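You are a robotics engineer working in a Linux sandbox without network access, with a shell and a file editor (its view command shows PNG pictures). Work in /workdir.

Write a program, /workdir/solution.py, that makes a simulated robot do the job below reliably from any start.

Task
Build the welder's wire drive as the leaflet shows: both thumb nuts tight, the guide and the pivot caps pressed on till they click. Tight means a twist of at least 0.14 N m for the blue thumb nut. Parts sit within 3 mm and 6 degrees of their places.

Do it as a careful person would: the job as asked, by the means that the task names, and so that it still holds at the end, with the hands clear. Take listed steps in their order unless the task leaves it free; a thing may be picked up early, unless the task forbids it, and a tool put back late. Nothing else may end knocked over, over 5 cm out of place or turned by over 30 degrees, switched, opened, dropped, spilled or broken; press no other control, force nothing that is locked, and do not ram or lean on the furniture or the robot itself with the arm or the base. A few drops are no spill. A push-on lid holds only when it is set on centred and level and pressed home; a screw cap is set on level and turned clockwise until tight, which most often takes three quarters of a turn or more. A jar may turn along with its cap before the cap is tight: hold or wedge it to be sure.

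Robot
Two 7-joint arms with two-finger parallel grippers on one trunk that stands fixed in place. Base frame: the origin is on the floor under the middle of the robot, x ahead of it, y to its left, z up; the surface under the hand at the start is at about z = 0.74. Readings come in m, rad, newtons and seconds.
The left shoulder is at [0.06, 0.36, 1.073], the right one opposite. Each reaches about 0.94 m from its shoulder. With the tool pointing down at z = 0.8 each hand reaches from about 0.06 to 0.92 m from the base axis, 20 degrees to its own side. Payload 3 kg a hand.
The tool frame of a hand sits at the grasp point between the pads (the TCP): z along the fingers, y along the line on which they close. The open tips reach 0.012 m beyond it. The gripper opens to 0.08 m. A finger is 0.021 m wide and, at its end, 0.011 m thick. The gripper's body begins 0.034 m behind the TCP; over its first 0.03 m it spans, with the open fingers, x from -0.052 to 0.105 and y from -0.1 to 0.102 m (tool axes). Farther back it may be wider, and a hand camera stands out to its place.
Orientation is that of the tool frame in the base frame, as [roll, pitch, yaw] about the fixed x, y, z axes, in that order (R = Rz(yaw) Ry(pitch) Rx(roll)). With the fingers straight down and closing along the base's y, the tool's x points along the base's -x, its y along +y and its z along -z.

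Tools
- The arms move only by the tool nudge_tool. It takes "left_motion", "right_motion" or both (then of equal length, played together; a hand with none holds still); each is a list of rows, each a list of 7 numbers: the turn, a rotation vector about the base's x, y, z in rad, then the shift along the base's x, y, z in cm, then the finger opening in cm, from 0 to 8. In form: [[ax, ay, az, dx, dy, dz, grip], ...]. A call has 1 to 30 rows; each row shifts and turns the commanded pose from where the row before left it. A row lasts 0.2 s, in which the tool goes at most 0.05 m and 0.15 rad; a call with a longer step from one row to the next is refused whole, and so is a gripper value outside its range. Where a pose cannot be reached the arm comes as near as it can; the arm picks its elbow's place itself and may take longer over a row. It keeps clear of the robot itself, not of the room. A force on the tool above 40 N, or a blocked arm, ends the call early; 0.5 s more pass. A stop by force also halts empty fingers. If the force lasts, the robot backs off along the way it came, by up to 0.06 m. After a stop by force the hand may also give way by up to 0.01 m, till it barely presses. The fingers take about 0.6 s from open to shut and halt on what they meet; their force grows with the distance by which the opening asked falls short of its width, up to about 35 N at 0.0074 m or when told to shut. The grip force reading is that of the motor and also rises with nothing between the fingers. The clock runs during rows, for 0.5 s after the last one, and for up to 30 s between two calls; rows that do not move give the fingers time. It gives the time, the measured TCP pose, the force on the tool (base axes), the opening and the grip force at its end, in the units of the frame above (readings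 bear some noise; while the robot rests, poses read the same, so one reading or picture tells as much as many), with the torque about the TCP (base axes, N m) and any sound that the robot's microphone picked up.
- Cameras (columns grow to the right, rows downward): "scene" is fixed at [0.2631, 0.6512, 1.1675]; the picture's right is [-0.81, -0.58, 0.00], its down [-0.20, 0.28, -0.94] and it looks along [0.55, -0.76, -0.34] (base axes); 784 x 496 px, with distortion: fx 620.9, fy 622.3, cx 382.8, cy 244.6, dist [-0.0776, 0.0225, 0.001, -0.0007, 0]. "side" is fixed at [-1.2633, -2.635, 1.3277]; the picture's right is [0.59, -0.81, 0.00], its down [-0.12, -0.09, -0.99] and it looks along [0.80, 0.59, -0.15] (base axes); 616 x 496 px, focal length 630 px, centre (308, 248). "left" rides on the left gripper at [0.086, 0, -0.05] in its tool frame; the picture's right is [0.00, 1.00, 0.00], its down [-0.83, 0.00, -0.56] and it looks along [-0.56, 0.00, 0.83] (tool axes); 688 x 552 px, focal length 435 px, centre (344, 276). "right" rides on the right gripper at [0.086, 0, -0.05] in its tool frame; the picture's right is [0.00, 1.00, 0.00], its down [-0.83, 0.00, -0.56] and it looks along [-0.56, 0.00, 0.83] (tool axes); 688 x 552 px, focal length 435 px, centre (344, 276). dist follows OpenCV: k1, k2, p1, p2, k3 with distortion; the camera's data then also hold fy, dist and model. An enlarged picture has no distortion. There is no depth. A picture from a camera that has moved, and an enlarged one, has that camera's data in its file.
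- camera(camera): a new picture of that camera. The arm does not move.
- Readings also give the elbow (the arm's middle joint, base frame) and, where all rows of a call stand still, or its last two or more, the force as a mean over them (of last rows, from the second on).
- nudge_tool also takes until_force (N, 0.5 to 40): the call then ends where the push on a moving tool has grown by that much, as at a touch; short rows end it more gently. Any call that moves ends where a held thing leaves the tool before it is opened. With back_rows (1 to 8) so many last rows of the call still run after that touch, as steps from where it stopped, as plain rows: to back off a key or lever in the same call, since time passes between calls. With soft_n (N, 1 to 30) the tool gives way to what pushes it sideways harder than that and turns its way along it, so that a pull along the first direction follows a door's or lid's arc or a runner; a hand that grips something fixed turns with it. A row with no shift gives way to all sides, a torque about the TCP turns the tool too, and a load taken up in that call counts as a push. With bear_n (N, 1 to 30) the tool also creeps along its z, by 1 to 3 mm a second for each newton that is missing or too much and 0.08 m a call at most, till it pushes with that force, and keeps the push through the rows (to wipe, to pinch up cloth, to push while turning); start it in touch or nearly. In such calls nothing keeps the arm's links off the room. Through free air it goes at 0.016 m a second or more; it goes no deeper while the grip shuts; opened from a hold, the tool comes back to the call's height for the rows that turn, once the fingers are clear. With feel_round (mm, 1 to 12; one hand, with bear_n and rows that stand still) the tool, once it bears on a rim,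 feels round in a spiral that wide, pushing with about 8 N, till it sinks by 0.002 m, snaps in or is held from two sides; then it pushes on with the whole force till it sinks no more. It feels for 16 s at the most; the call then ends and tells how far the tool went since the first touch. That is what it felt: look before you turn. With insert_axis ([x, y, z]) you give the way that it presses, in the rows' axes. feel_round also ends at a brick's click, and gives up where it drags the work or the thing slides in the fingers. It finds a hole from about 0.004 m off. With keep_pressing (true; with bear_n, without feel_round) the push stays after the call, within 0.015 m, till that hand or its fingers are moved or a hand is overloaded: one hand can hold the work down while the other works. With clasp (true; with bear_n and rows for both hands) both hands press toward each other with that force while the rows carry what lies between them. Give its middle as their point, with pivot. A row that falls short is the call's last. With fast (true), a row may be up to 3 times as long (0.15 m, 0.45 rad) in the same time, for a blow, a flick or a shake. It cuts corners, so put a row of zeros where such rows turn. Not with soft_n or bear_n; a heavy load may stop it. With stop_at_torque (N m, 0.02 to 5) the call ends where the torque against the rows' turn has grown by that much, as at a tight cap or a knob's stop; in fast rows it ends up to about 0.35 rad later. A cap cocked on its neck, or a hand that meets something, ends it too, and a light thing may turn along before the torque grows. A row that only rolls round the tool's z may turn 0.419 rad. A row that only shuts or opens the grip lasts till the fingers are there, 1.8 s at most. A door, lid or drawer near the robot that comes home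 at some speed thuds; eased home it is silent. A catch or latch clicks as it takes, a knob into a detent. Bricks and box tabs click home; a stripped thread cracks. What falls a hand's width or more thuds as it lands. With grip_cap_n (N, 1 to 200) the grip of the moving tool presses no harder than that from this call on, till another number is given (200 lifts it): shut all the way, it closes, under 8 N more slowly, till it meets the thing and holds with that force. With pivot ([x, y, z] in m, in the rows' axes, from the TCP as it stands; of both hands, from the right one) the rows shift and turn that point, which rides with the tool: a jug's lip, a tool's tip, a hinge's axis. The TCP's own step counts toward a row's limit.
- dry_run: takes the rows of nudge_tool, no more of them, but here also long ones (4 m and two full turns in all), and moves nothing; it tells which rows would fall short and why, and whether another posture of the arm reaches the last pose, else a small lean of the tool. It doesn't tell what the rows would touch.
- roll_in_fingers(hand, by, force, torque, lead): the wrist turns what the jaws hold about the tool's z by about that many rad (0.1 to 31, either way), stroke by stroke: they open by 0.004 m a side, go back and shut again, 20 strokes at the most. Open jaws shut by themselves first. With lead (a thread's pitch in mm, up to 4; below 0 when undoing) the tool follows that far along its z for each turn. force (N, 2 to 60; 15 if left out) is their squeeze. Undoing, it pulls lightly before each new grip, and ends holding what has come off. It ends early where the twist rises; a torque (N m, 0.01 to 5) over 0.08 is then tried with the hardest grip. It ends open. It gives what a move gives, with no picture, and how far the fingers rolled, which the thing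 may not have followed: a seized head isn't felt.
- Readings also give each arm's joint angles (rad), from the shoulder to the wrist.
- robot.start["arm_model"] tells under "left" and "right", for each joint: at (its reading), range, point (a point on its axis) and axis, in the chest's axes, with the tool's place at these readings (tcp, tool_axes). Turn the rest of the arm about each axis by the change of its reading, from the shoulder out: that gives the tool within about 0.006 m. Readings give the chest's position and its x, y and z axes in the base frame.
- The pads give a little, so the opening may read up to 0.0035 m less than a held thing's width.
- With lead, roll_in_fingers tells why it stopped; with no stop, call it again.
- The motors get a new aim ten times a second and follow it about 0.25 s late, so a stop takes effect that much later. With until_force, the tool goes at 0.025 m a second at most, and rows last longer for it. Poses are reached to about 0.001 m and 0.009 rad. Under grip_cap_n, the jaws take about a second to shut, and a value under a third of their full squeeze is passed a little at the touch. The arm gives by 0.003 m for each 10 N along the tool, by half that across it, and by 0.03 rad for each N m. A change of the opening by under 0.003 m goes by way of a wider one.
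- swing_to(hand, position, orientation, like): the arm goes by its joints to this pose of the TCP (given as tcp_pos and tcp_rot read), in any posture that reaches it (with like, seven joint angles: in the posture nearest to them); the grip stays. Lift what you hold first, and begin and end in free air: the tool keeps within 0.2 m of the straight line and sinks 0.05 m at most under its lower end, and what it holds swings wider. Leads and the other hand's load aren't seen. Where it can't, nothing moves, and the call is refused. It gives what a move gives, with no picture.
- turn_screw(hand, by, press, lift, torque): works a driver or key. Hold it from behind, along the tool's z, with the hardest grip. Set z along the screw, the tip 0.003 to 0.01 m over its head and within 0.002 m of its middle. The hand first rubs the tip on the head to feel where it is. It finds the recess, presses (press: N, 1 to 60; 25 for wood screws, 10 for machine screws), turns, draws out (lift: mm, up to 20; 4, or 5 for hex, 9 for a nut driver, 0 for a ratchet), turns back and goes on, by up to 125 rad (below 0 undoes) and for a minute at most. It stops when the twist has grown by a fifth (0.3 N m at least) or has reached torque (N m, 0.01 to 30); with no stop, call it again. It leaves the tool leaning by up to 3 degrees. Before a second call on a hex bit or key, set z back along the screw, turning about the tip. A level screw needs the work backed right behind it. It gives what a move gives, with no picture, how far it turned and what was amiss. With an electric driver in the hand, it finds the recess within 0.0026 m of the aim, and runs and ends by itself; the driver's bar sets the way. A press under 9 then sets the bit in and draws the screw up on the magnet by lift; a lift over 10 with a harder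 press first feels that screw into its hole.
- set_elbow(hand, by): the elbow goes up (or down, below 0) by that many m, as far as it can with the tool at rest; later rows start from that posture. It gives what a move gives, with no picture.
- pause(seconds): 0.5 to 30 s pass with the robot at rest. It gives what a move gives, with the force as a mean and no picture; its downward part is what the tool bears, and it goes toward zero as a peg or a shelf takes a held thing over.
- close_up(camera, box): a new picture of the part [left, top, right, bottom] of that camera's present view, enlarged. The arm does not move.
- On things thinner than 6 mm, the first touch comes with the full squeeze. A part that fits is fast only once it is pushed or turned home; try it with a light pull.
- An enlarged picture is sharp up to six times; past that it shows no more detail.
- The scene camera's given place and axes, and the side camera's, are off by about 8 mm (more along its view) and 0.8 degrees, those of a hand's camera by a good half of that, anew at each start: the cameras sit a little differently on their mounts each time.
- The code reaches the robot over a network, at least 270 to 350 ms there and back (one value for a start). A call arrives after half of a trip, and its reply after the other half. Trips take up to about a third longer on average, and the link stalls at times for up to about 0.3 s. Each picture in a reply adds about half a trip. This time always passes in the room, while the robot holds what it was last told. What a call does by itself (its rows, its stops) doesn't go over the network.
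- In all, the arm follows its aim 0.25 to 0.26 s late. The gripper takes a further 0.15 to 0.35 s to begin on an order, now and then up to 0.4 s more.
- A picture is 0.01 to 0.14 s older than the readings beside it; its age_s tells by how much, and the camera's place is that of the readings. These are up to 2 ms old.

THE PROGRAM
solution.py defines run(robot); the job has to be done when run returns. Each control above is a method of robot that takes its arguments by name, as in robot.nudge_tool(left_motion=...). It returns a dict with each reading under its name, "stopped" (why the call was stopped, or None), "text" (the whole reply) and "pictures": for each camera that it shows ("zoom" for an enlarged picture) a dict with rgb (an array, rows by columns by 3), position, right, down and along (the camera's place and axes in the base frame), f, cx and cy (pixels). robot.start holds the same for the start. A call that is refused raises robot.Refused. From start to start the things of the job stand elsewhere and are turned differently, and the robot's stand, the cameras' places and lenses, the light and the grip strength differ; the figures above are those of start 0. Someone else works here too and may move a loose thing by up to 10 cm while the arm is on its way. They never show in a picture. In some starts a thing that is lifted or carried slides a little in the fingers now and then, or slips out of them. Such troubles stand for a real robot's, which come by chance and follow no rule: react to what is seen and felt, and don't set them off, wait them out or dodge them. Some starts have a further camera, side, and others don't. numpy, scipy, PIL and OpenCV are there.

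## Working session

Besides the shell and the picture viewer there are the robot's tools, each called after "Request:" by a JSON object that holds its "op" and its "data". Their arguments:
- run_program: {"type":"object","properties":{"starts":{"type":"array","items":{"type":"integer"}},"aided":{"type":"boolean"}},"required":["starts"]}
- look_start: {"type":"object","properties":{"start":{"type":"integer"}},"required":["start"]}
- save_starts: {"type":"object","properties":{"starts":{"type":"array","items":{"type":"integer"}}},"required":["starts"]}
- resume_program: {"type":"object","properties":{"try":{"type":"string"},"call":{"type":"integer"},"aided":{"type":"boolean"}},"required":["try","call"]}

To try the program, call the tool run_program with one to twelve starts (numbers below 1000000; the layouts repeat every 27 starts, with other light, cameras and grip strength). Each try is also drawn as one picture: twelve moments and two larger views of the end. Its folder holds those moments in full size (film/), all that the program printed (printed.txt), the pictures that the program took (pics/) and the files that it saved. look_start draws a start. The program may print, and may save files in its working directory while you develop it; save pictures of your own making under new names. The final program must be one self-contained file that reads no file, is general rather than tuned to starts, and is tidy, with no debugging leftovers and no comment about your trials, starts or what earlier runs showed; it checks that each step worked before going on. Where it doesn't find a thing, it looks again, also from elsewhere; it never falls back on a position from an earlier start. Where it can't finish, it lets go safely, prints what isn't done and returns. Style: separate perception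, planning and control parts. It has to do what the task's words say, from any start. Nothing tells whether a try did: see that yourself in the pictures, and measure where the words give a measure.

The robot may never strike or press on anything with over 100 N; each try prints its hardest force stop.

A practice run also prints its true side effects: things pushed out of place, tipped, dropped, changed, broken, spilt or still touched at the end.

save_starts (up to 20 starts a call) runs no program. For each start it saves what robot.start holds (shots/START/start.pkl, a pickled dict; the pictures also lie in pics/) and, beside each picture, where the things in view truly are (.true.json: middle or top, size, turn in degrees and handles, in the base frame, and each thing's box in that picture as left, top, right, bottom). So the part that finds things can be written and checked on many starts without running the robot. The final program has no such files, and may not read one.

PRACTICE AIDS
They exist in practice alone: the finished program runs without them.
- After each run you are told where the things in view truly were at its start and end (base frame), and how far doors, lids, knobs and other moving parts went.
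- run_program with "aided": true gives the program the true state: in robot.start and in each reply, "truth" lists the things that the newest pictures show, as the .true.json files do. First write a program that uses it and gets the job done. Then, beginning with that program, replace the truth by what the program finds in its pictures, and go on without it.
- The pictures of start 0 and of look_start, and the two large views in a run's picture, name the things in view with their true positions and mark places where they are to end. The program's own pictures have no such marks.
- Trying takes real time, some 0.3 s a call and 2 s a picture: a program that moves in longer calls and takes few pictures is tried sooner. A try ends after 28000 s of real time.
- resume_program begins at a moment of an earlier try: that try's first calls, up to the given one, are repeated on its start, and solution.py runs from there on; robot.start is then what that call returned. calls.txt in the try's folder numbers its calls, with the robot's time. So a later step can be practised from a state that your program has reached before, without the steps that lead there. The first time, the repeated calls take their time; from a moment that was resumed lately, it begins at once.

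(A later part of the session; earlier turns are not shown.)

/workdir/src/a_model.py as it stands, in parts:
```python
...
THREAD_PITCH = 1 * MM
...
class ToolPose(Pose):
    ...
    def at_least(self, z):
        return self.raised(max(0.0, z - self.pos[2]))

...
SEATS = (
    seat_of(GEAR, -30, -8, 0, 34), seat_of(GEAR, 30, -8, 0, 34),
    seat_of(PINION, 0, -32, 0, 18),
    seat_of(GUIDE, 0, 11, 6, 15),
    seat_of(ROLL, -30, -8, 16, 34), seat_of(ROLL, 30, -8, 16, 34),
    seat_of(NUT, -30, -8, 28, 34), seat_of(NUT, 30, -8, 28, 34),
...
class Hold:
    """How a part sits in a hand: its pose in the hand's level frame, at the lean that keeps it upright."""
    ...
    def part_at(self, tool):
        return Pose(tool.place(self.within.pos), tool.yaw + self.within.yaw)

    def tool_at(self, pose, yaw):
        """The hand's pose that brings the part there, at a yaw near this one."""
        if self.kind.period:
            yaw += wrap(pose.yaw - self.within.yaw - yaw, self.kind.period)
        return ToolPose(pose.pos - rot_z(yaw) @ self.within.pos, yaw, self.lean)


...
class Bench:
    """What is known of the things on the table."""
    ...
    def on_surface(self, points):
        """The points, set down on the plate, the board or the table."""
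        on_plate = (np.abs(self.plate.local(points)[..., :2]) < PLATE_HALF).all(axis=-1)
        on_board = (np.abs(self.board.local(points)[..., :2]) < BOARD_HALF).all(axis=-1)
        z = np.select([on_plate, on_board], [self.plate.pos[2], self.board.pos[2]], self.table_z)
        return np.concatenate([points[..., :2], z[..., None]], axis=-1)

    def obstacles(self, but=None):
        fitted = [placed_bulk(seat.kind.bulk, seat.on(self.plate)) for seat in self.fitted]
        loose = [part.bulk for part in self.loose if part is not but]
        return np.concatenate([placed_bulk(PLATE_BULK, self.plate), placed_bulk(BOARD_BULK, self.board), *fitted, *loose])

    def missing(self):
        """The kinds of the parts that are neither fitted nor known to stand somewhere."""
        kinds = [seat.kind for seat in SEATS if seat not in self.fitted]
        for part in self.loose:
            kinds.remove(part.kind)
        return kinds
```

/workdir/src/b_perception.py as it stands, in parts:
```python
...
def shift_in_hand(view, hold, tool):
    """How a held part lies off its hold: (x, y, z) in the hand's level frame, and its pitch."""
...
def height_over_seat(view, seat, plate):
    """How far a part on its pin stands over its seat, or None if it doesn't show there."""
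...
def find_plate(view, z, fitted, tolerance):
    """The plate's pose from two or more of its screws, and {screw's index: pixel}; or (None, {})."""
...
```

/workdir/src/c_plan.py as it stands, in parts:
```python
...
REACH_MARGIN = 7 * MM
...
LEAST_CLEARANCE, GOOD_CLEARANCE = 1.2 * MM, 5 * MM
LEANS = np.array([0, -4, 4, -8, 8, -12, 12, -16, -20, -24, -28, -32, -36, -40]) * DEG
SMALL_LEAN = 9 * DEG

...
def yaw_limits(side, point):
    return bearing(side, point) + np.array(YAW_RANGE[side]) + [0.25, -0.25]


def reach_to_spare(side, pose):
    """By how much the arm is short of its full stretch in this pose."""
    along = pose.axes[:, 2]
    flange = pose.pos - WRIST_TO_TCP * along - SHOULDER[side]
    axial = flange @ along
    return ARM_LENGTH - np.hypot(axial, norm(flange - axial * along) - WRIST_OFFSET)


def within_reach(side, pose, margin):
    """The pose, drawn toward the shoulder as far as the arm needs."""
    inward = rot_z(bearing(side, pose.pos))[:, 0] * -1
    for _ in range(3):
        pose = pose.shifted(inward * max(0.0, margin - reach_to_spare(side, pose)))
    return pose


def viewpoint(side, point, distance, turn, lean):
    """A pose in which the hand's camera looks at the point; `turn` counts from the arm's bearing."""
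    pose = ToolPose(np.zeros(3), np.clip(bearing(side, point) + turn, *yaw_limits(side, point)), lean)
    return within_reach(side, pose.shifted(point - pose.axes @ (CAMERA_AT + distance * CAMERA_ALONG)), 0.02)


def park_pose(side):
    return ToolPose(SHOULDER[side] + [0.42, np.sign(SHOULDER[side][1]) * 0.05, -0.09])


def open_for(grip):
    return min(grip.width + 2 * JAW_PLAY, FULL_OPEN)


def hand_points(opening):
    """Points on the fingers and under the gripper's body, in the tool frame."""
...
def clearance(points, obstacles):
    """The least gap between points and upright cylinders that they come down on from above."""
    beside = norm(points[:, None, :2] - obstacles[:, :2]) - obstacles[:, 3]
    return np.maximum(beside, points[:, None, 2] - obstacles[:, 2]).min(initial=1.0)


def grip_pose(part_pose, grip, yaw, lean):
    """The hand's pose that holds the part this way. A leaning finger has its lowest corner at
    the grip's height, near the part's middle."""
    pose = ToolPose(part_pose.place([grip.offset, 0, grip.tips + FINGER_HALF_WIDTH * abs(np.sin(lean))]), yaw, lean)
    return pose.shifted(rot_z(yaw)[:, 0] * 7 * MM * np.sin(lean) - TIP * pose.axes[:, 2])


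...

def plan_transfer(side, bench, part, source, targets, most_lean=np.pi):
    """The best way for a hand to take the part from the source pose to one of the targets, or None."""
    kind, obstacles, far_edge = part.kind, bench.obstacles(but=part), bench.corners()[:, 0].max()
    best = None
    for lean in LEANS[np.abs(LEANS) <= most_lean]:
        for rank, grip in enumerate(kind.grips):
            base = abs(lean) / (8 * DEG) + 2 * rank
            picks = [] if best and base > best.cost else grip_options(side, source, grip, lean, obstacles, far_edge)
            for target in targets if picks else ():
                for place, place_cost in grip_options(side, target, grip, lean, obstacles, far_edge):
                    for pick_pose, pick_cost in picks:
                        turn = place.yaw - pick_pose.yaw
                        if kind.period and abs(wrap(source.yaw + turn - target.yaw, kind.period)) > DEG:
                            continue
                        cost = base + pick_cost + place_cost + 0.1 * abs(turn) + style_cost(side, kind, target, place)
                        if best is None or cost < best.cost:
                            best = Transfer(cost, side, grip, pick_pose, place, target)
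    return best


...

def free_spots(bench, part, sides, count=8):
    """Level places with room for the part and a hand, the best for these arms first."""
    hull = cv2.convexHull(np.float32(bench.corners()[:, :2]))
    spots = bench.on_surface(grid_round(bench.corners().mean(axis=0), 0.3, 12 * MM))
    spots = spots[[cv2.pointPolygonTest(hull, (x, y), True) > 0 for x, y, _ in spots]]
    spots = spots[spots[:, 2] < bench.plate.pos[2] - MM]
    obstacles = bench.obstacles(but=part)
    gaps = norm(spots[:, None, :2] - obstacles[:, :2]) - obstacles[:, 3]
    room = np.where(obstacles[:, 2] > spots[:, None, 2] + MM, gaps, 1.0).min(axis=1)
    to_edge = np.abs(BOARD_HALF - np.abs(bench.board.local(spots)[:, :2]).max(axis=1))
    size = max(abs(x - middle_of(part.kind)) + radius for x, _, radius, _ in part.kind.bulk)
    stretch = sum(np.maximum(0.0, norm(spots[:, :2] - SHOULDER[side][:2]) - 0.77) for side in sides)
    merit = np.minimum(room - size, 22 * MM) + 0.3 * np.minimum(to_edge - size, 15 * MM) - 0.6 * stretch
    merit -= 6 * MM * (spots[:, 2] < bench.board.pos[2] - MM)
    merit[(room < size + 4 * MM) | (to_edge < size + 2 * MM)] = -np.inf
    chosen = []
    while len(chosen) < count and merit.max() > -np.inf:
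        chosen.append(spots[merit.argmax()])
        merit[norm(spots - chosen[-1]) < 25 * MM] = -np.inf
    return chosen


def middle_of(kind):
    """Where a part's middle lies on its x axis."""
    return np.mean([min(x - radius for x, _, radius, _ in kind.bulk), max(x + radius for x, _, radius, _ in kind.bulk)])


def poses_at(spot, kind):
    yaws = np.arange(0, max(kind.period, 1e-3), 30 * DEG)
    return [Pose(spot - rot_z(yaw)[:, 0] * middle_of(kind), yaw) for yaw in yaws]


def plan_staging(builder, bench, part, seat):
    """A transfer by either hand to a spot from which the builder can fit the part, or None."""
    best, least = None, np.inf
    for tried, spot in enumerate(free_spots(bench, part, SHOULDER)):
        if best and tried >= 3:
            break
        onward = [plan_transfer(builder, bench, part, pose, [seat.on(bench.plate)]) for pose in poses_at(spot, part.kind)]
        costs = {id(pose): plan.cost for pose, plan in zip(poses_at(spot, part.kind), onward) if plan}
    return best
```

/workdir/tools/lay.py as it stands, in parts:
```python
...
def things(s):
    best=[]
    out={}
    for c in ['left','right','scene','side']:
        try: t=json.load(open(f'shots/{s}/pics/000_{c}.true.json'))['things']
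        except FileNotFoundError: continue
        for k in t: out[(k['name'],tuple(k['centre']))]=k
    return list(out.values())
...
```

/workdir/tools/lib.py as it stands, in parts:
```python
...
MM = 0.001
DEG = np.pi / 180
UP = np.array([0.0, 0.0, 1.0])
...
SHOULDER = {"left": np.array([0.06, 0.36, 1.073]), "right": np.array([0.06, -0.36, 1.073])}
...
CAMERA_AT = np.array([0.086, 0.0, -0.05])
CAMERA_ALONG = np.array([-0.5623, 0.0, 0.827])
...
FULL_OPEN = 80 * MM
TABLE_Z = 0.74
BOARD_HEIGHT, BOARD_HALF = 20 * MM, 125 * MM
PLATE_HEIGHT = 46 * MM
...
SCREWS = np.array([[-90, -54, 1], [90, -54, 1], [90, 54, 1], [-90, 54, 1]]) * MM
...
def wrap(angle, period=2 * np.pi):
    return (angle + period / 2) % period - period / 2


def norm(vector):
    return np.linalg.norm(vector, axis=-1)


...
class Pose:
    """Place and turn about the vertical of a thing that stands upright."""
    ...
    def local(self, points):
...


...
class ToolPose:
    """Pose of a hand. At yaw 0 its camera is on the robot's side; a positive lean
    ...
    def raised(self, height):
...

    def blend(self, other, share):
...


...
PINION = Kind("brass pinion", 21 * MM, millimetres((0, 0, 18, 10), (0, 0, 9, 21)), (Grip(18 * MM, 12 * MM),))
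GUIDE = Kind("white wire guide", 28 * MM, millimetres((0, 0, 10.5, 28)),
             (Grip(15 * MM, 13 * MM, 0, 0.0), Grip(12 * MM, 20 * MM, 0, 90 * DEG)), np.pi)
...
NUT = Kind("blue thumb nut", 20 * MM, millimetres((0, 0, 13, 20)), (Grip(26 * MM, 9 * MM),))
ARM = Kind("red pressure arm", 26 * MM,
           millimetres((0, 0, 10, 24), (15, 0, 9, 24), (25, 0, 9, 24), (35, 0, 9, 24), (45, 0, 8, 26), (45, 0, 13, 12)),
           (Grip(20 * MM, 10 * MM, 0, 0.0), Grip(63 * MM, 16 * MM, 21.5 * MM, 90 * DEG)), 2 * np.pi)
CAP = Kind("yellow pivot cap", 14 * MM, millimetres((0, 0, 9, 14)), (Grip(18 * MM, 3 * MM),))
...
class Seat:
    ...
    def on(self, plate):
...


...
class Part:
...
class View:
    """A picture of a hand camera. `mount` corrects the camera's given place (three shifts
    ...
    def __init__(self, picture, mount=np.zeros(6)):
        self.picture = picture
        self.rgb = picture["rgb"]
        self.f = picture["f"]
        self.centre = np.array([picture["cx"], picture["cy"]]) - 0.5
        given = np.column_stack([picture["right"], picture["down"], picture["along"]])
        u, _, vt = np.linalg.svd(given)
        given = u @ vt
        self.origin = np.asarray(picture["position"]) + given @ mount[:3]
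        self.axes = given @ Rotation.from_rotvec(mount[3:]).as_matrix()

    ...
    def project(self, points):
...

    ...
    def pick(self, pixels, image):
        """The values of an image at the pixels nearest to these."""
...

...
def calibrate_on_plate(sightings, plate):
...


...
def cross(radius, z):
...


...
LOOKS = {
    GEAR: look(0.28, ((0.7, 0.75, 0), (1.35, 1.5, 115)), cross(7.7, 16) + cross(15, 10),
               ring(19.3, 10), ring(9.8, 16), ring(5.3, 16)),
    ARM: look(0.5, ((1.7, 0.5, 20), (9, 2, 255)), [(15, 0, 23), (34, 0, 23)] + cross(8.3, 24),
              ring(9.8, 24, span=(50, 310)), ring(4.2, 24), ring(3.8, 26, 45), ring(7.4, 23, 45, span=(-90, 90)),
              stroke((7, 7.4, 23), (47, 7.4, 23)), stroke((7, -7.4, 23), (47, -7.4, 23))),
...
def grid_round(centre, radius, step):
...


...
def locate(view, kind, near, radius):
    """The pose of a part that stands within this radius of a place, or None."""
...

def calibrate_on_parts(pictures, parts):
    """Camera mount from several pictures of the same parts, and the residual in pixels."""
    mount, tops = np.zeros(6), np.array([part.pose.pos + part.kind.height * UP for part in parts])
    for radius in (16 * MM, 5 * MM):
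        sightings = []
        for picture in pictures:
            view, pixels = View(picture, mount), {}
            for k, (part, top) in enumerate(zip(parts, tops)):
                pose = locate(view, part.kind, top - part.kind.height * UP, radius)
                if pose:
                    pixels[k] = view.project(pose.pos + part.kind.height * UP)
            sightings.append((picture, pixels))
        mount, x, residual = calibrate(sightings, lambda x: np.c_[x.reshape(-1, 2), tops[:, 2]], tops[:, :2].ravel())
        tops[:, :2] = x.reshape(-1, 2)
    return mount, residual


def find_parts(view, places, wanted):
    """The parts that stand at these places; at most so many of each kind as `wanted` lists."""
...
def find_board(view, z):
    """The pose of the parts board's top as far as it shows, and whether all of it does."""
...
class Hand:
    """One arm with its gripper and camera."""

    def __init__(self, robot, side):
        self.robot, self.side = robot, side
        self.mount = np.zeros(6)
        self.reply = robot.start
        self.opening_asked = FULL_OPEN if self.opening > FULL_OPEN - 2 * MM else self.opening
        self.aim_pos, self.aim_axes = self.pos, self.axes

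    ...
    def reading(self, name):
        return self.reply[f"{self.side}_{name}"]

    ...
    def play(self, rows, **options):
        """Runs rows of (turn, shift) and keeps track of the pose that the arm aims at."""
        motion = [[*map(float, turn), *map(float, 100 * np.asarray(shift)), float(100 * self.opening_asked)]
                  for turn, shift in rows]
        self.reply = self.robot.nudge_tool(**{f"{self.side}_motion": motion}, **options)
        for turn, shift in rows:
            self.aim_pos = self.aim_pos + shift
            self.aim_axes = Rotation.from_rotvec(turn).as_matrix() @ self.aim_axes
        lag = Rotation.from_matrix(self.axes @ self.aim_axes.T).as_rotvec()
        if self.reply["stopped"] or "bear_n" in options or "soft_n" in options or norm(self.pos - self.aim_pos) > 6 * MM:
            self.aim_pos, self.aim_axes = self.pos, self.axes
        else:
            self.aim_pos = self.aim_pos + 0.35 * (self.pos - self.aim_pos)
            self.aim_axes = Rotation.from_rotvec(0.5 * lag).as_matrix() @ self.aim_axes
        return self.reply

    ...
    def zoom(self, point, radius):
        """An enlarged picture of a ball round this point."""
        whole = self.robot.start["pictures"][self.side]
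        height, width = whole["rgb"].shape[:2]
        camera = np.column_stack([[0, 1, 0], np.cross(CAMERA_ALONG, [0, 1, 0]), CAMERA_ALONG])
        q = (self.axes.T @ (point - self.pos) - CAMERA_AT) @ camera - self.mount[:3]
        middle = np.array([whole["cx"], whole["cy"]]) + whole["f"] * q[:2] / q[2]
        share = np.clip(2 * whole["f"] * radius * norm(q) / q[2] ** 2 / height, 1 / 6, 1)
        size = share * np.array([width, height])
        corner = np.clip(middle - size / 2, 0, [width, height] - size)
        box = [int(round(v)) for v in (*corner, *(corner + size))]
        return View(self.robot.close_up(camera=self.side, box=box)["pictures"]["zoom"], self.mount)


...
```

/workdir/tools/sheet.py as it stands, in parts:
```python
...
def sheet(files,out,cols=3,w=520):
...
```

```bash
cd /workdir; python3 - <<'E'
s=open('src/c_plan.py').read()
i=s.index('def plan_staging')
s=s[:i]+'''def plan_next_move(builder, bench, part, seat):
    """The next transfer that brings a part toward its seat: the builder's own to the seat, or
    either hand's to a spot that suits the builder better. Gives (transfer or None, is it the last)."""
    goal = [seat.on(bench.plate)]
    direct = plan_transfer(builder, bench, part, part.pose, goal)
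    best, least = direct, direct.cost if direct else np.inf
    for rank, spot in enumerate(free_spots(bench, part) if least > STAGING_COST else ()):
        for pose in poses_at(spot, part.kind) if rank < 3 or best is None else ():
            onward = plan_transfer(builder, bench, part, pose, goal)
            cost = STAGING_COST + 0.2 * rank + (onward.cost if onward else np.inf)
            for side in SHOULDER if cost < least else ():
                staging = plan_transfer(side, bench, part, part.pose, [pose])
                if staging and cost + 0.4 * staging.cost < least:
                    best, least = staging, cost + 0.4 * staging.cost
    return best, best is direct


def turning_range(side, axis, grip, lean, obstacles):
    """The widest span of yaws (high, low) through which a hand can turn a part on this axis."""
    hand, spans = hand_points(open_for(grip)), [[]]
    for yaw in np.arange(*yaw_limits(side, axis.pos)[::-1], -5 * DEG):
        pose = grip_pose(axis, grip, yaw, lean)
        if reach_to_spare(side, pose) > REACH_MARGIN and clearance(pose.pos + hand @ pose.axes.T, obstacles) > LEAST_CLEARANCE:
            spans[-1].append(yaw)
        else:
            spans.append([])
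    span = max(spans, key=len) or [0.0]
    return span[0], span[-1]
'''
s=s.replace("def free_spots(bench, part, sides, count=8):","def free_spots(bench, part, count=8):").replace("the best for these arms first","the best for both arms first")
s=s.replace("norm(spots[:, :2] - SHOULDER[side][:2]) - 0.77) for side in sides)","norm(spots[:, :2] - shoulder[:2]) - 0.77) for shoulder in SHOULDER.values())")
s=s.replace("SMALL_LEAN = 9 * DEG","STAGING_COST = 1.6")
s=s.replace("def plan_transfer(side, bench, part, source, targets, most_lean=np.pi):","def plan_transfer(side, bench, part, source, targets):").replace("LEANS[np.abs(LEANS) <= most_lean]","LEANS")
open('src/c_plan.py','w').write(s)
E
cat > src/d_control.py <<'E'


# ======================================================================================
# Control
# ======================================================================================

STILL = [(np.zeros(3), np.zeros(3))]


class Setback(Exception):
    """A step went wrong in a way that a new look and a new try may mend."""


class Hand:
    """One arm with its gripper and camera."""

    def __init__(self, robot, side):
        self.robot, self.side = robot, side
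        self.mount, self.bias = np.zeros(6), np.zeros(3)
        self.reply, self.heard = robot.start, ""
        self.hold = None
        self.opening_asked = FULL_OPEN
        self.aim_pos, self.aim_axes = self.pos, self.axes

    # ---- readings

    def reading(self, name):
        return self.reply[f"{self.side}_{name}"]

    @property
    def pos(self):
        return self.reading("tcp_pos") + self.bias

    @property
    def axes(self):
        return Rotation.from_euler("xyz", self.reading("tcp_rot")).as_matrix()

    @property
    def opening(self):
        return self.reading("opening")

    @property
    def pose(self):
        axes, middle = self.axes, yaw_limits(self.side, self.pos).mean()
        return ToolPose(self.pos, middle + wrap(np.arctan2(-axes[0, 1], axes[1, 1]) - middle), np.arcsin(-axes[2, 0]))

    def holds(self, grip):
        return -4.5 * MM < self.opening - grip.width < 2 * MM

    # ---- moves

    def play(self, rows, **options):
        """Runs rows of (turn, shift), keeps track of the arm's aim, and gives the reason of a stop."""
        motion = [[*map(float, turn), *map(float, 100 * shift), float(100 * self.opening_asked)] for turn, shift in rows]
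        self.reply = self.robot.nudge_tool(**{f"{self.side}_motion": motion}, **options)
        self.heard += "".join(line for line in self.reply["text"].splitlines() if line.startswith("heard"))
        for turn, shift in rows:
            self.aim_pos = self.aim_pos + shift
            self.aim_axes = Rotation.from_rotvec(turn).as_matrix() @ self.aim_axes
        lag = Rotation.from_matrix(self.axes @ self.aim_axes.T).as_rotvec()
        note("play", self, options, (self.pos - self.aim_pos) / MM)
        yielded = self.reply["stopped"] or {"bear_n", "soft_n"} & set(options) or norm(self.pos - self.aim_pos) > 8 * MM
        self.aim_pos = self.aim_pos + (1.0 if yielded else 0.3) * (self.pos - self.aim_pos)
        self.aim_axes = Rotation.from_rotvec((1.0 if yielded else 0.5) * lag).as_matrix() @ self.aim_axes
        return self.reply["stopped"]

    def rows_through(self, legs, turn_step=0.135):
        """Rows through the legs of a path, each a (pose, longest step)."""
        rows, start = [], replace(self.pose, pos=self.aim_pos)
        pos, axes = self.aim_pos, self.aim_axes
        for goal, step in legs:
            turn = np.hypot(goal.yaw - start.yaw, goal.lean - start.lean)
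            count = int(max(np.ceil(norm(goal.pos - start.pos) / step), np.ceil(turn / turn_step)))
            for k in range(1, count + 1):
                pose = within_reach(self.side, start.blend(goal, k / count), 2 * MM)
                rows.append((Rotation.from_matrix(pose.axes @ axes.T).as_rotvec(), pose.pos - pos))
                pos, axes = pose.pos, pose.axes
            start = goal
        return rows

    def follow(self, legs, settle=0, **options):
        """Goes along a path; gives the reason if it was stopped on the way."""
        rows = self.rows_through(legs) + STILL * settle
        for first in range(0, len(rows), 30):
            if self.play(rows[first:first + 30], **options):
                return self.reply["stopped"]
        return None

    def travel(self, goal, height, opening=None):
        """Rises to the height, goes across and comes to rest at the goal."""
        step = 25 * MM if self.hold else 38 * MM
        legs = [(goal.at_least(height), step)] + [(goal, step)] * int(goal.pos[2] < height)
        if self.pos[2] < height - 8 * MM:
            legs.insert(0, (self.pose.at_least(height), 20 * MM))
        if opening is not None:
            self.opening_asked = opening
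        stop = self.follow(legs, settle=2)
        if stop:
            raise Setback(f"the {self.side} hand was stopped on its way: {stop}")

    def lower(self, goal, force, slow=8 * MM):
        """Comes straight down on the goal, the last stretch slowly; tells whether it met something."""
        line = goal.at_least(self.aim_pos[2] - 5 * MM)
        return bool(self.follow([(line, 5 * MM), (goal.raised(min(slow, line.pos[2] - goal.pos[2])), 5 * MM),
                                 (goal, 1.6 * MM)], until_force=force))

    def set_opening(self, opening, **options):
        self.opening_asked = opening
        self.play(STILL, **options)

    # ---- pictures

    def developed(self, picture):
        """A picture's own place tells the hand's more truly than the readings do."""
        change = picture["position"] - self.axes @ CAMERA_AT - self.pos
        self.bias, self.aim_pos = self.bias + change, self.aim_pos + change
        return View(picture, self.mount)

    def look(self):
        return self.developed(self.robot.camera(camera=self.side)["pictures"][self.side])

    def zoom(self, point, radius):
        """An enlarged picture of a ball round this point."""
        whole = self.robot.start["pictures"][self.side]
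        size = np.array(whole["rgb"].shape[1::-1])
        camera = np.column_stack([[0, 1, 0], np.cross(CAMERA_ALONG, [0, 1, 0]), CAMERA_ALONG])
        q = (self.axes.T @ (point - self.pos) - CAMERA_AT) @ camera - self.mount[:3]
        middle = np.array([whole["cx"], whole["cy"]]) + whole["f"] * q[:2] / q[2]
        part = size * np.clip(2 * whole["f"] * radius * norm(q) / q[2] ** 2 / size[1], 1 / 6, 0.95)
        corner = np.clip(middle - part / 2, 0, size - part)
        box = [int(round(v)) for v in (*corner, *(corner + part))]
        return self.developed(self.robot.close_up(camera=self.side, box=box)["pictures"]["zoom"])

    def zoom_on(self, part_kind, pose, margin):
        reach = max(abs(x - middle_of(part_kind)) + radius for x, _, radius, _ in part_kind.bulk)
        return self.zoom(pose.place([middle_of(part_kind), 0, 0.8 * part_kind.height]), reach + margin)
E
cat > src/e_job.py <<'E'


# ======================================================================================
# The job
# ======================================================================================

# Viewpoints as (distance, turn from the arm's bearing, lean).
PLATE_VIEWS = ((0.28, 0, 0), (0.21, 80, 0), (0.24, -50, 0), (0.20, -115, -10), (0.27, -180, -30), (0.22, -180, -5))
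BOARD_VIEWS = ((0.34, 0, -12), (0.23, -70, 0), (0.23, 85, 0), (0.26, 175, -25))
SEARCH_POINTS = ((0.72, 0.26), (0.72, 0.08), (0.72, 0.42), (0.62, 0.2), (0.82, 0.2))
NUT_TORQUE = 0.22


class Job:
    def __init__(self, robot):
        self.robot = robot
        self.hands = {side: Hand(robot, side) for side in SHOULDER}
        self.builder = self.helper = self.bench = None

    @property
    def travel_z(self):
        return (self.bench.plate.pos[2] if self.bench else TABLE_Z + PLATE_HEIGHT) + 96 * MM

    def go(self, hand, pose, opening=None):
        """Takes a hand to a pose, once the other one is out of its way."""
        for other in self.hands.values():
            if other is not hand and norm(other.pos - park_pose(other.side).pos) > 0.03:
                other.travel(park_pose(other.side), self.travel_z)
        hand.travel(pose, self.travel_z, opening)

    def view_of(self, hand, point, distance, turn, lean):
        self.go(hand, viewpoint(hand.side, point, distance, turn * DEG, lean * DEG).at_least(self.travel_z))
        return hand.look()

    def views_round(self, sides):
        """Pictures of the table from one place after another."""
        for x, y in SEARCH_POINTS:
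            for side in sides:
                point = np.array([x, y * np.sign(SHOULDER[side][1]), TABLE_Z])
                yield self.view_of(self.hands[side], point, 0.38, 0, -10)

    def first_views(self, sides):
        for side in sides:
            yield View(self.robot.start["pictures"][side], self.hands[side].mount)
        yield from self.views_round(sides)

    # ---- finding things

    def survey_plate(self):
        """Finds the plate, and calibrates the camera of the hand that is nearer to it."""
        z = TABLE_Z + PLATE_HEIGHT
        for view in self.first_views(("left", "right")):
            plate, _ = find_plate(view, z, [], 9 * MM)
            if plate is None:
                continue
            self.builder, self.helper = sorted(self.hands.values(), key=lambda hand: norm(SHOULDER[hand.side] - plate.pos))
            sightings = []
            for place in PLATE_VIEWS:
                view = self.view_of(self.builder, plate.pos, *place)
                seen, screws = find_plate(view, z, [], 12 * MM)
                if seen and norm(seen.pos - plate.pos) > 25 * MM:
                    plate, sightings = seen, []
                sightings += [(view.picture, screws)] * bool(seen)
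            if len(sightings) >= 4:
                mount, plate, residual = calibrate_on_plate(sightings, plate)
                note("calibrated", mount[:3] / MM, mount[3:] / DEG, plate.pos / MM, plate.yaw / DEG, residual)
                if residual < 0.6:
                    self.builder.mount, self.bench = mount, Bench(plate)
                    return
        raise Setback("the drive plate wasn't found")

    def survey_board(self):
        """Finds the board with its parts, and calibrates the helper's camera on them."""
        z, bench = self.bench.table_z + BOARD_HEIGHT, self.bench
        for view in self.first_views((self.helper.side, self.builder.side)):
            board, _ = find_board(view, z)
            for _ in range(3 if board else 0):
                view = self.view_of(self.helper, board.pos, *BOARD_VIEWS[0])
                bench.board, whole = find_board(view, z)
                board = bench.board or board
                if whole:
                    parts = find_parts(view, grid_round(board.pos, 0.17, 1.2 * MM), bench.missing())
                    views = [view] + [self.view_of(self.helper, board.pos, *place) for place in BOARD_VIEWS[1:]]
                    mount, residual = calibrate_on_parts([view.picture for view in views], parts)
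                    note("calibrated", mount[:3] / MM, mount[3:] / DEG, len(parts), residual)
                    if residual < 0.8:
                        self.helper.mount = mount
                        for view in views[::3]:
                            self.take_stock(View(view.picture, mount))
                        return
        raise Setback("the parts board wasn't found")

    def take_stock(self, view):
        """Adds the missing parts that this picture shows to the known ones."""
        bench = self.bench
        board, whole = find_board(view, bench.board.pos[2])
        if whole:
            bench.board = board
        places = bench.on_surface(grid_round(bench.board.pos, 0.3, 1.2 * MM))
        fitted = [Part(seat.kind, seat.on(bench.plate)) for seat in bench.fitted]
        bench.loose += find_parts(view, places, bench.missing(), bench.loose + fitted)
        note("stock", bench)

    def search_parts(self, kind):
        """Looks the table over afresh, till a part of this kind is found."""
        bench = self.bench
        bench.loose = []
        for place in BOARD_VIEWS:
            self.take_stock(self.view_of(self.helper, bench.board.pos, 0.38, *place[1:]))
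            if not bench.missing():
                return
        for view in self.views_round(SHOULDER):
            if any(part.kind is kind for part in bench.loose):
                return
            self.take_stock(view)

    def follow_plate(self):
        """Measures the plate again from where the builder is, or else from higher up."""
        bench, hand = self.bench, self.builder
        for place in (None, *PLATE_VIEWS):
            view = self.view_of(hand, bench.plate.pos, place[0] + 0.04, *place[1:]) if place else hand.look()
            plate, screws = find_plate(view, bench.plate.pos[2], bench.fitted, 1.5 * MM)
            if plate:
                moved = norm(plate.place(SCREWS) - bench.plate.place(SCREWS)).max()
                note("plate", (plate.pos - bench.plate.pos) / MM, wrap(plate.yaw - bench.plate.yaw) / DEG)
                if moved < 4 * MM or len(screws) > 2:
                    bench.plate = plate
                    return place is None and moved < 4 * MM
        raise Setback("the drive plate isn't where it was")

    # ---- taking and setting down

    def take(self, part, plan):
        """Picks a part up as planned; the hand ends holding it, still on the ground."""
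        hand, kind = self.hands[plan.side], part.kind
        self.go(hand, plan.pick.at_least(self.travel_z), open_for(plan.grip))
        seen = locate(hand.zoom_on(kind, part.pose, 16 * MM), kind, part.pose, 12 * MM)
        if seen is None:
            self.bench.loose.remove(part)
            raise Setback(f"the {kind.name} isn't where it was")
        turn, shift, part.pose = (seen.yaw - part.pose.yaw) * bool(kind.period), norm(seen.pos - part.pose.pos), seen
        if shift > 4 * MM or abs(turn) > 6 * DEG:
            raise Setback(f"the {kind.name} has moved")
        self.bench.loose.remove(part)
        goal = grip_pose(seen, plan.grip, plan.pick.yaw + turn, plan.pick.lean)
        if hand.lower(goal, force=6, slow=0):
            raise Setback(f"the fingers met something beside the {kind.name}")
        hand.set_opening(0.0)
        view = hand.zoom_on(kind, seen, 10 * MM)
        gripped = locate(view, kind, seen, 4 * MM) if hand.holds(plan.grip) else None
        if gripped is None:
            hand.set_opening(open_for(plan.grip))
            raise Setback(f"the {kind.name} wasn't gripped well")
        tool = hand.pose
        hand.hold = Hold(kind, plan.grip, Pose(tool.local(gripped.pos), gripped.yaw - tool.yaw), tool.lean)
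        note("hold", hand.hold.within.pos / MM, hand.hold.within.yaw / DEG)
        return shift_in_hand(view, hand.hold, tool)

    def check_hold(self, hand, reference):
        """Looks at the held part again, and allows for a slide since the reference was taken."""
        hold, tool = hand.hold, hand.pose
        if not hand.holds(hold.grip):
            raise Setback(f"the {hold.kind.name} has left the fingers")
        shift = shift_in_hand(hand.zoom_on(hold.kind, hold.part_at(tool), 10 * MM), hold, hand.pose) - reference
        note("slide", shift[:3] / MM, shift[3] / DEG)

    def let_go(self, hand):
        hand.set_opening(open_for(hand.hold.grip))
        hand.hold = None
        hand.travel(hand.pose.at_least(self.travel_z), self.travel_z)

    def stage(self, part, plan):
        """Sets a part down where the builder can take it better."""
        hand = self.hands[plan.side]
        reference = self.take(part, plan)
        self.go(hand, hand.hold.tool_at(plan.target, plan.place.yaw).at_least(self.travel_z))
        self.check_hold(hand, reference)
        goal = hand.hold.tool_at(plan.target, plan.place.yaw)
        hand.lower(goal.raised(-3 * MM), force=3)
        note("set down", (hand.hold.part_at(hand.pose).pos - plan.target.pos) / MM)
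        self.bench.loose.append(Part(part.kind, plan.target))
        self.let_go(hand)

    # ---- fitting

    def height(self, seat):
        """How far the held part is over its seat."""
        return self.builder.hold.part_at(self.builder.pose).pos[2] - seat.on(self.bench.plate).pos[2]

    def fit(self, part, seat, plan):
        hand, bench = self.builder, self.bench
        reference = self.take(part, plan)
        for _ in range(3):
            self.go(hand, hand.hold.tool_at(seat.on(bench.plate), plan.place.yaw).at_least(self.travel_z))
            if self.follow_plate():
                break
        self.check_hold(hand, reference)
        hand.heard = ""
        goal = hand.hold.tool_at(seat.on(bench.plate), plan.place.yaw)
        if part.kind is NUT:
            self.screw_on(seat, goal)
        else:
            self.slide_on(seat, goal)
            if part.kind in (GUIDE, CAP):
                self.press_home(seat)
        self.let_go(hand)
        height = height_over_seat(hand.zoom_on(part.kind, seat.on(bench.plate), 15 * MM), seat, bench.plate)
        note("FITTED", seat.kind, height and height / MM)
        bench.fitted.append(seat)

    def slide_on(self, seat, goal):
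        hand = self.builder
        entry = seat.pin_top - seat.z
        depth = entry - 2.5 * MM if seat.kind in (GUIDE, CAP) else 1.5 * MM
        for attempt in range(5):
            hand.lower(goal.raised(-3 * MM), force=6)
            note("height", self.height(seat) / MM, "off", (hand.pos - goal.pos)[:2] / MM)
            if self.height(seat) < depth:
                return
            if seat.kind is PINION and self.height(seat) < 12 * MM:
                goal = hand.hold.tool_at(seat.on(self.bench.plate), goal.yaw + 8 * DEG)
                hand.follow([(goal.raised(14 * MM), 3 * MM)])
                continue
            hand.play(STILL * 5, bear_n=10, feel_round=3, insert_axis=[0, 0, -1])
            note("height", self.height(seat) / MM, "off", (hand.pos - goal.pos)[:2] / MM)
            if self.height(seat) < depth:
                return
            goal = replace(goal, pos=np.r_[hand.pos[:2], goal.pos[2]])
        raise Setback(f"the {seat} won't go down")

    def press_home(self, seat):
        hand = self.builder
        for force in (16, 26, 34):
            if "snap" in hand.heard:
                return
            hand.follow([(hand.pose.raised(-self.height(seat) - 12 * MM), 1.6 * MM)], until_force=force)
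            note("pressed", self.height(seat) / MM)

    def screw_on(self, seat, goal):
        hand, bench = self.builder, self.bench
        hold = hand.hold
        hand.lower(goal.raised(seat.pin_top - seat.z - 3 * MM), force=3)
        note("height", self.height(seat) / MM, "off", (hand.pos - goal.pos)[:2] / MM)
        axis = seat.on(bench.plate)
        high, low = turning_range(hand.side, axis, hold.grip, goal.lean, bench.obstacles())
        note("range", high / DEG, low / DEG)
        for stroke_count in range(14):
            start = hand.pose
            turn = start.yaw - low
            count = int(np.ceil(turn / 0.3))
            drop = THREAD_PITCH * turn / (2 * np.pi)
            rows = [(np.array([0, 0, -turn / count]), -UP * drop / count)] * count
            stop = hand.play(rows, stop_at_torque=0.15, bear_n=3)
            note("turned", (start.yaw - hand.pose.yaw) / DEG, self.height(seat) / MM, "off", (hand.pos - goal.pos)[:2] / MM)
            if stop:
                break
            hand.set_opening(open_for(hold.grip))
            count = int(np.ceil((high - hand.pose.yaw) / 0.4))
            centre = np.r_[axis.pos[:2] - hand.aim_pos[:2], 0]
            hand.play([(np.array([0, 0, (high - hand.pose.yaw) / count]), np.zeros(3))] * count + [(np.zeros(3), centre)])
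            hand.set_opening(0.0)
        for _ in range(2):
            hand.play([(np.array([0, 0, -0.03]), np.zeros(3))] * 20, stop_at_torque=NUT_TORQUE)

    def build(self, seat):
        """Brings a part to its seat; after a setback it looks again and starts anew."""
        bench = self.bench
        for _ in range(9):
            try:
                parts = [part for part in bench.loose if part.kind is seat.kind]
                if not parts:
                    self.search_parts(seat.kind)
                    continue
                part = min(parts, key=lambda part: norm(part.pose.pos - SHOULDER[self.builder.side]))
                plan, last = plan_next_move(self.builder.side, bench, part, seat)
                note("PLAN", seat.kind, plan, last)
                if plan is None:
                    raise Setback(f"no hand can take the {seat.kind.name}")
                if not last:
                    self.stage(part, plan)
                    continue
                self.fit(part, seat, plan)
                return
            except Setback as setback:
                note("SETBACK", setback)
                if any(hand.hold for hand in self.hands.values()):
                    raise
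        raise Setback(f"the {seat} couldn't be fitted")


def run(robot):
    job = Job(robot)
    try:
        job.survey_plate()
        job.survey_board()
        for seat in SEATS:
            job.build(seat)
    except Setback as setback:
        print("Not done:", setback)
    for hand in job.hands.values():
        hand.travel(park_pose(hand.side), job.travel_z)
E
cat > tools/dev.py <<'E'


import pickle, os, time, sys
np.set_printoptions(precision=2,suppress=True,linewidth=250)
NOTES=open('notes.txt','w') if not os.environ.get('NO_NOTES') else None
VERBOSE=[False]
def fmt(a):
    if isinstance(a,Kind): return a.name.split()[-1]
    if isinstance(a,(float,np.floating)): return f'{a:.2f}'
    if isinstance(a,Transfer): return f'{a.side} cost {a.cost:.1f} w{a.grip.width*1000:.0f} lean {a.pick.lean/DEG:.0f} yaw {a.pick.yaw/DEG:.0f}->{a.place.yaw/DEG:.0f} at {np.round(a.pick.pos*1000)} to {np.round(a.target.pos*1000)}'
    if isinstance(a,Bench): return f'board {np.round(a.board.pos*1000)} n={len(a.loose)} missing {[fmt(k) for k in a.missing()]} '+' '.join(f'{fmt(p.kind)}{np.round(p.pose.pos*1000)}' for p in a.loose)
    if isinstance(a,Hand):
        r=a.reply; ks=[l[:260] for l in r['text'].split('\n') if not l.startswith(('left_','right_','chest','time_s','left joints','right joints'))]
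        return f"{a.side[0]} t{r.get('time_s')} p{np.round(a.pos*1000,1)} y{a.pose.yaw/DEG:.0f} F{a.reading('contact_force')} M{a.reading('moment')} o{a.opening*1000:.1f} g{a.reading('grasp_force')} "+' '.join(ks)
    return str(a)
def note(*a):
    s=' '.join(map(fmt,a))
    if NOTES: NOTES.write(s+'\n'); NOTES.flush()
    if VERBOSE[0]: print(s)
def true_parts(truth):
    out=[]
    for t in truth:
        for k in LOOKS:
            if k.name==t['name']:
                p=Pose(np.array([*t['centre'][:2],t['foot_top_z'][0]]),t['yaw']*DEG)
                if k is ARM: p=Pose(p.place([-0.024,0,0]),p.yaw)
                out.append(Part(k,p))
    return out
def true_plate(truth):
    t=[t for t in truth if t['name']=='drive plate'][0]
    p=Pose(np.array([*t['centre'][:2],0.786]),t['yaw']*DEG); return Pose(p.place([0,-0.028,0]),p.yaw)
def true_bench(th):
    tb=[t for t in th if 'board' in t['name']][0]
    return Bench(true_plate(th),Pose(np.array([*tb['centre'][:2],0.76]),tb['yaw']*DEG),true_parts(th))
_dev=Hand.developed; NPIC=[0]
def _developed(self,picture):
    NPIC[0]+=1; note('pic',NPIC[0],self.side); return _dev(self,picture)
Hand.developed=_developed
E
cat > tools/mk.sh <<'E'
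cd /workdir; cat src/*.py tools/dev.py > tools/lib.py; cp tools/lib.py solution.py
E
sh tools/mk.sh; export NO_NOTES=1; cat > tools/plansim.py <<'E'
import os,sys,time; os.environ['NO_NOTES']='1'; sys.path.insert(0,'tools')
from lib import *
from lay import things
for s in map(int,sys.argv[1:]):
    b=true_bench(things(s)); out=[]; t=time.time()
    for seat in SEATS:
        o=fmt(seat.kind)
        for _ in range(3):
            part=min((p for p in b.loose if p.kind is seat.kind),key=lambda p:norm(p.pose.pos-SHOULDER['left']))
            plan,last=plan_next_move('left',b,part,seat)
            if plan is None: o+=' NONE'; break
            o+=f" {plan.side[0]}{'*' if plan.grip is not seat.kind.grips[0] else ''}{plan.pick.lean/DEG:.0f}/{plan.cost:.1f}{'T' if plan.target.pos[2]<0.75 else ''}"
            if last: break
            part.pose=plan.target
        if seat.kind is NUT and plan: h,l=turning_range('left',seat.on(b.plate),plan.grip,plan.pick.lean,b.obstacles()); o+=f'({(h-l)/DEG:.0f})'
        b.loose.remove(part); b.fitted.append(seat); out.append(o)
    print(s,f'{time.time()-t:.0f}s',', '.join(out),flush=True)
E
python3 tools/plansim.py 0 1 4 16 26
```

```text
0 8s gear l4/0.9, gear r-20/2.8T l0/0.3, pinion l4/1.8, guide r0/0.0 l0/0.1, roll l12/1.6, roll r0/0.0 l0/0.0, nut l8/1.2(295), nut r-4/0.5 l0/0.4(295), arm r*-20/5.5T l-8/2.7, arm NONE, cap r0/0.0 l0/0.0, cap r0/0.0 l0/0.0
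1 5s gear l0/1.1, gear l0/1.0, pinion l0/1.3, guide l0/0.2, roll l0/0.1, roll l8/1.2, nut l0/0.1(295), nut r0/0.4 l0/0.1(295), arm l*12/4.2 l-8/2.9, arm r8/2.7 l-8/2.8, cap l0/0.0, cap r0/0.0 l0/0.0
4 5s gear l0/1.0, gear l0/1.0, pinion l0/1.3, guide r12/1.8 l0/0.1, roll l0/0.0, roll r0/0.0 l0/0.0, nut l0/0.1(295), nut l0/0.4(295), arm l*-32/7.2 l-8/2.8, arm r*8/3.7 l-8/2.7, cap l4/0.5, cap r0/0.0 l0/0.0
16 6s gear l4/1.6, gear l0/1.5, pinion l8/2.3, guide l0/0.6, roll l0/0.8, roll r0/0.0 l0/1.0, nut l-4/1.2(135), nut r0/0.0 l0/0.5(295), arm l*-20/5.2 l-8/2.9, arm r*12/4.1 l-8/3.1, cap r0/0.0 l0/0.0, cap r0/0.0 l0/0.0
26 6s gear l0/0.9, gear l8/1.1, pinion l4/1.8, guide r4/0.6 l0/0.1, roll l0/0.0, roll l-16/2.5, nut l4/0.7(295), nut r0/0.0 l8/1.3(100), arm r*-32/6.9 l-8/2.7, arm r8/1.1 l-20/5.2, cap l0/0.0, cap r0/0.0 l12/1.5
```

```bash
cd /workdir; cat > /tmp/t.py <<'E'
import os,sys,time; os.environ['NO_NOTES']='1'; sys.path.insert(0,'tools')
from lib import *
from sheet import sheet
L=pickle.load(open('runs/010_start27/log.pkl','rb')); ims=[]
S=[(e['pic'],find_plate(View(e['pic']),0.786,[],0.012)) for e in L[:6]]
mount,pl,res=calibrate_on_plate([(p,f[1]) for p,f in S],S[0][1][0]); print(mount*1000,pl,res)
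for e in L[:6]:
  v=View(e['pic'],mount)
  for sx in (1,):
    c=v.project(pl.place(np.array([88*sx,12,20])*MM)); K=6
    M=np.array([[K,0,300-K*c[0]],[0,K,300-K*c[1]]]); im=cv2.warpAffine(np.ascontiguousarray(v.rgb[:,:,::-1]),M,(600,600),flags=cv2.INTER_CUBIC)
    for z,col in((30,(0,255,0)),(0,(255,0,0))):
        P=v.project(pl.place(np.array([[sx*(94.5+a),6.5+b,z] for a,b in((-4,-7),(4,-7),(4,7),(-4,7))])*MM))
        cv2.polylines(im,[np.rint(P@M[:,:2].T+M[:,2]).astype(int)],True,col,1)
    for x in (86,103):
        cv2.circle(im,tuple(np.rint(M@[*v.project(pl.place(np.array([x*sx,6.5,24])*MM)),1]).astype(int)),3,(0,0,255),-1)
    ims.append(im)
sheet(ims,'v/a.png',3,500)
E
python3 /tmp/t.py
```

```text
[ 4.39  0.32  4.16 -0.42  2.23 12.99] Pose(pos=array([0.77, 0.16, 0.79]), yaw=np.float64(0.2566575723165711)) 0.24282855616765175
```

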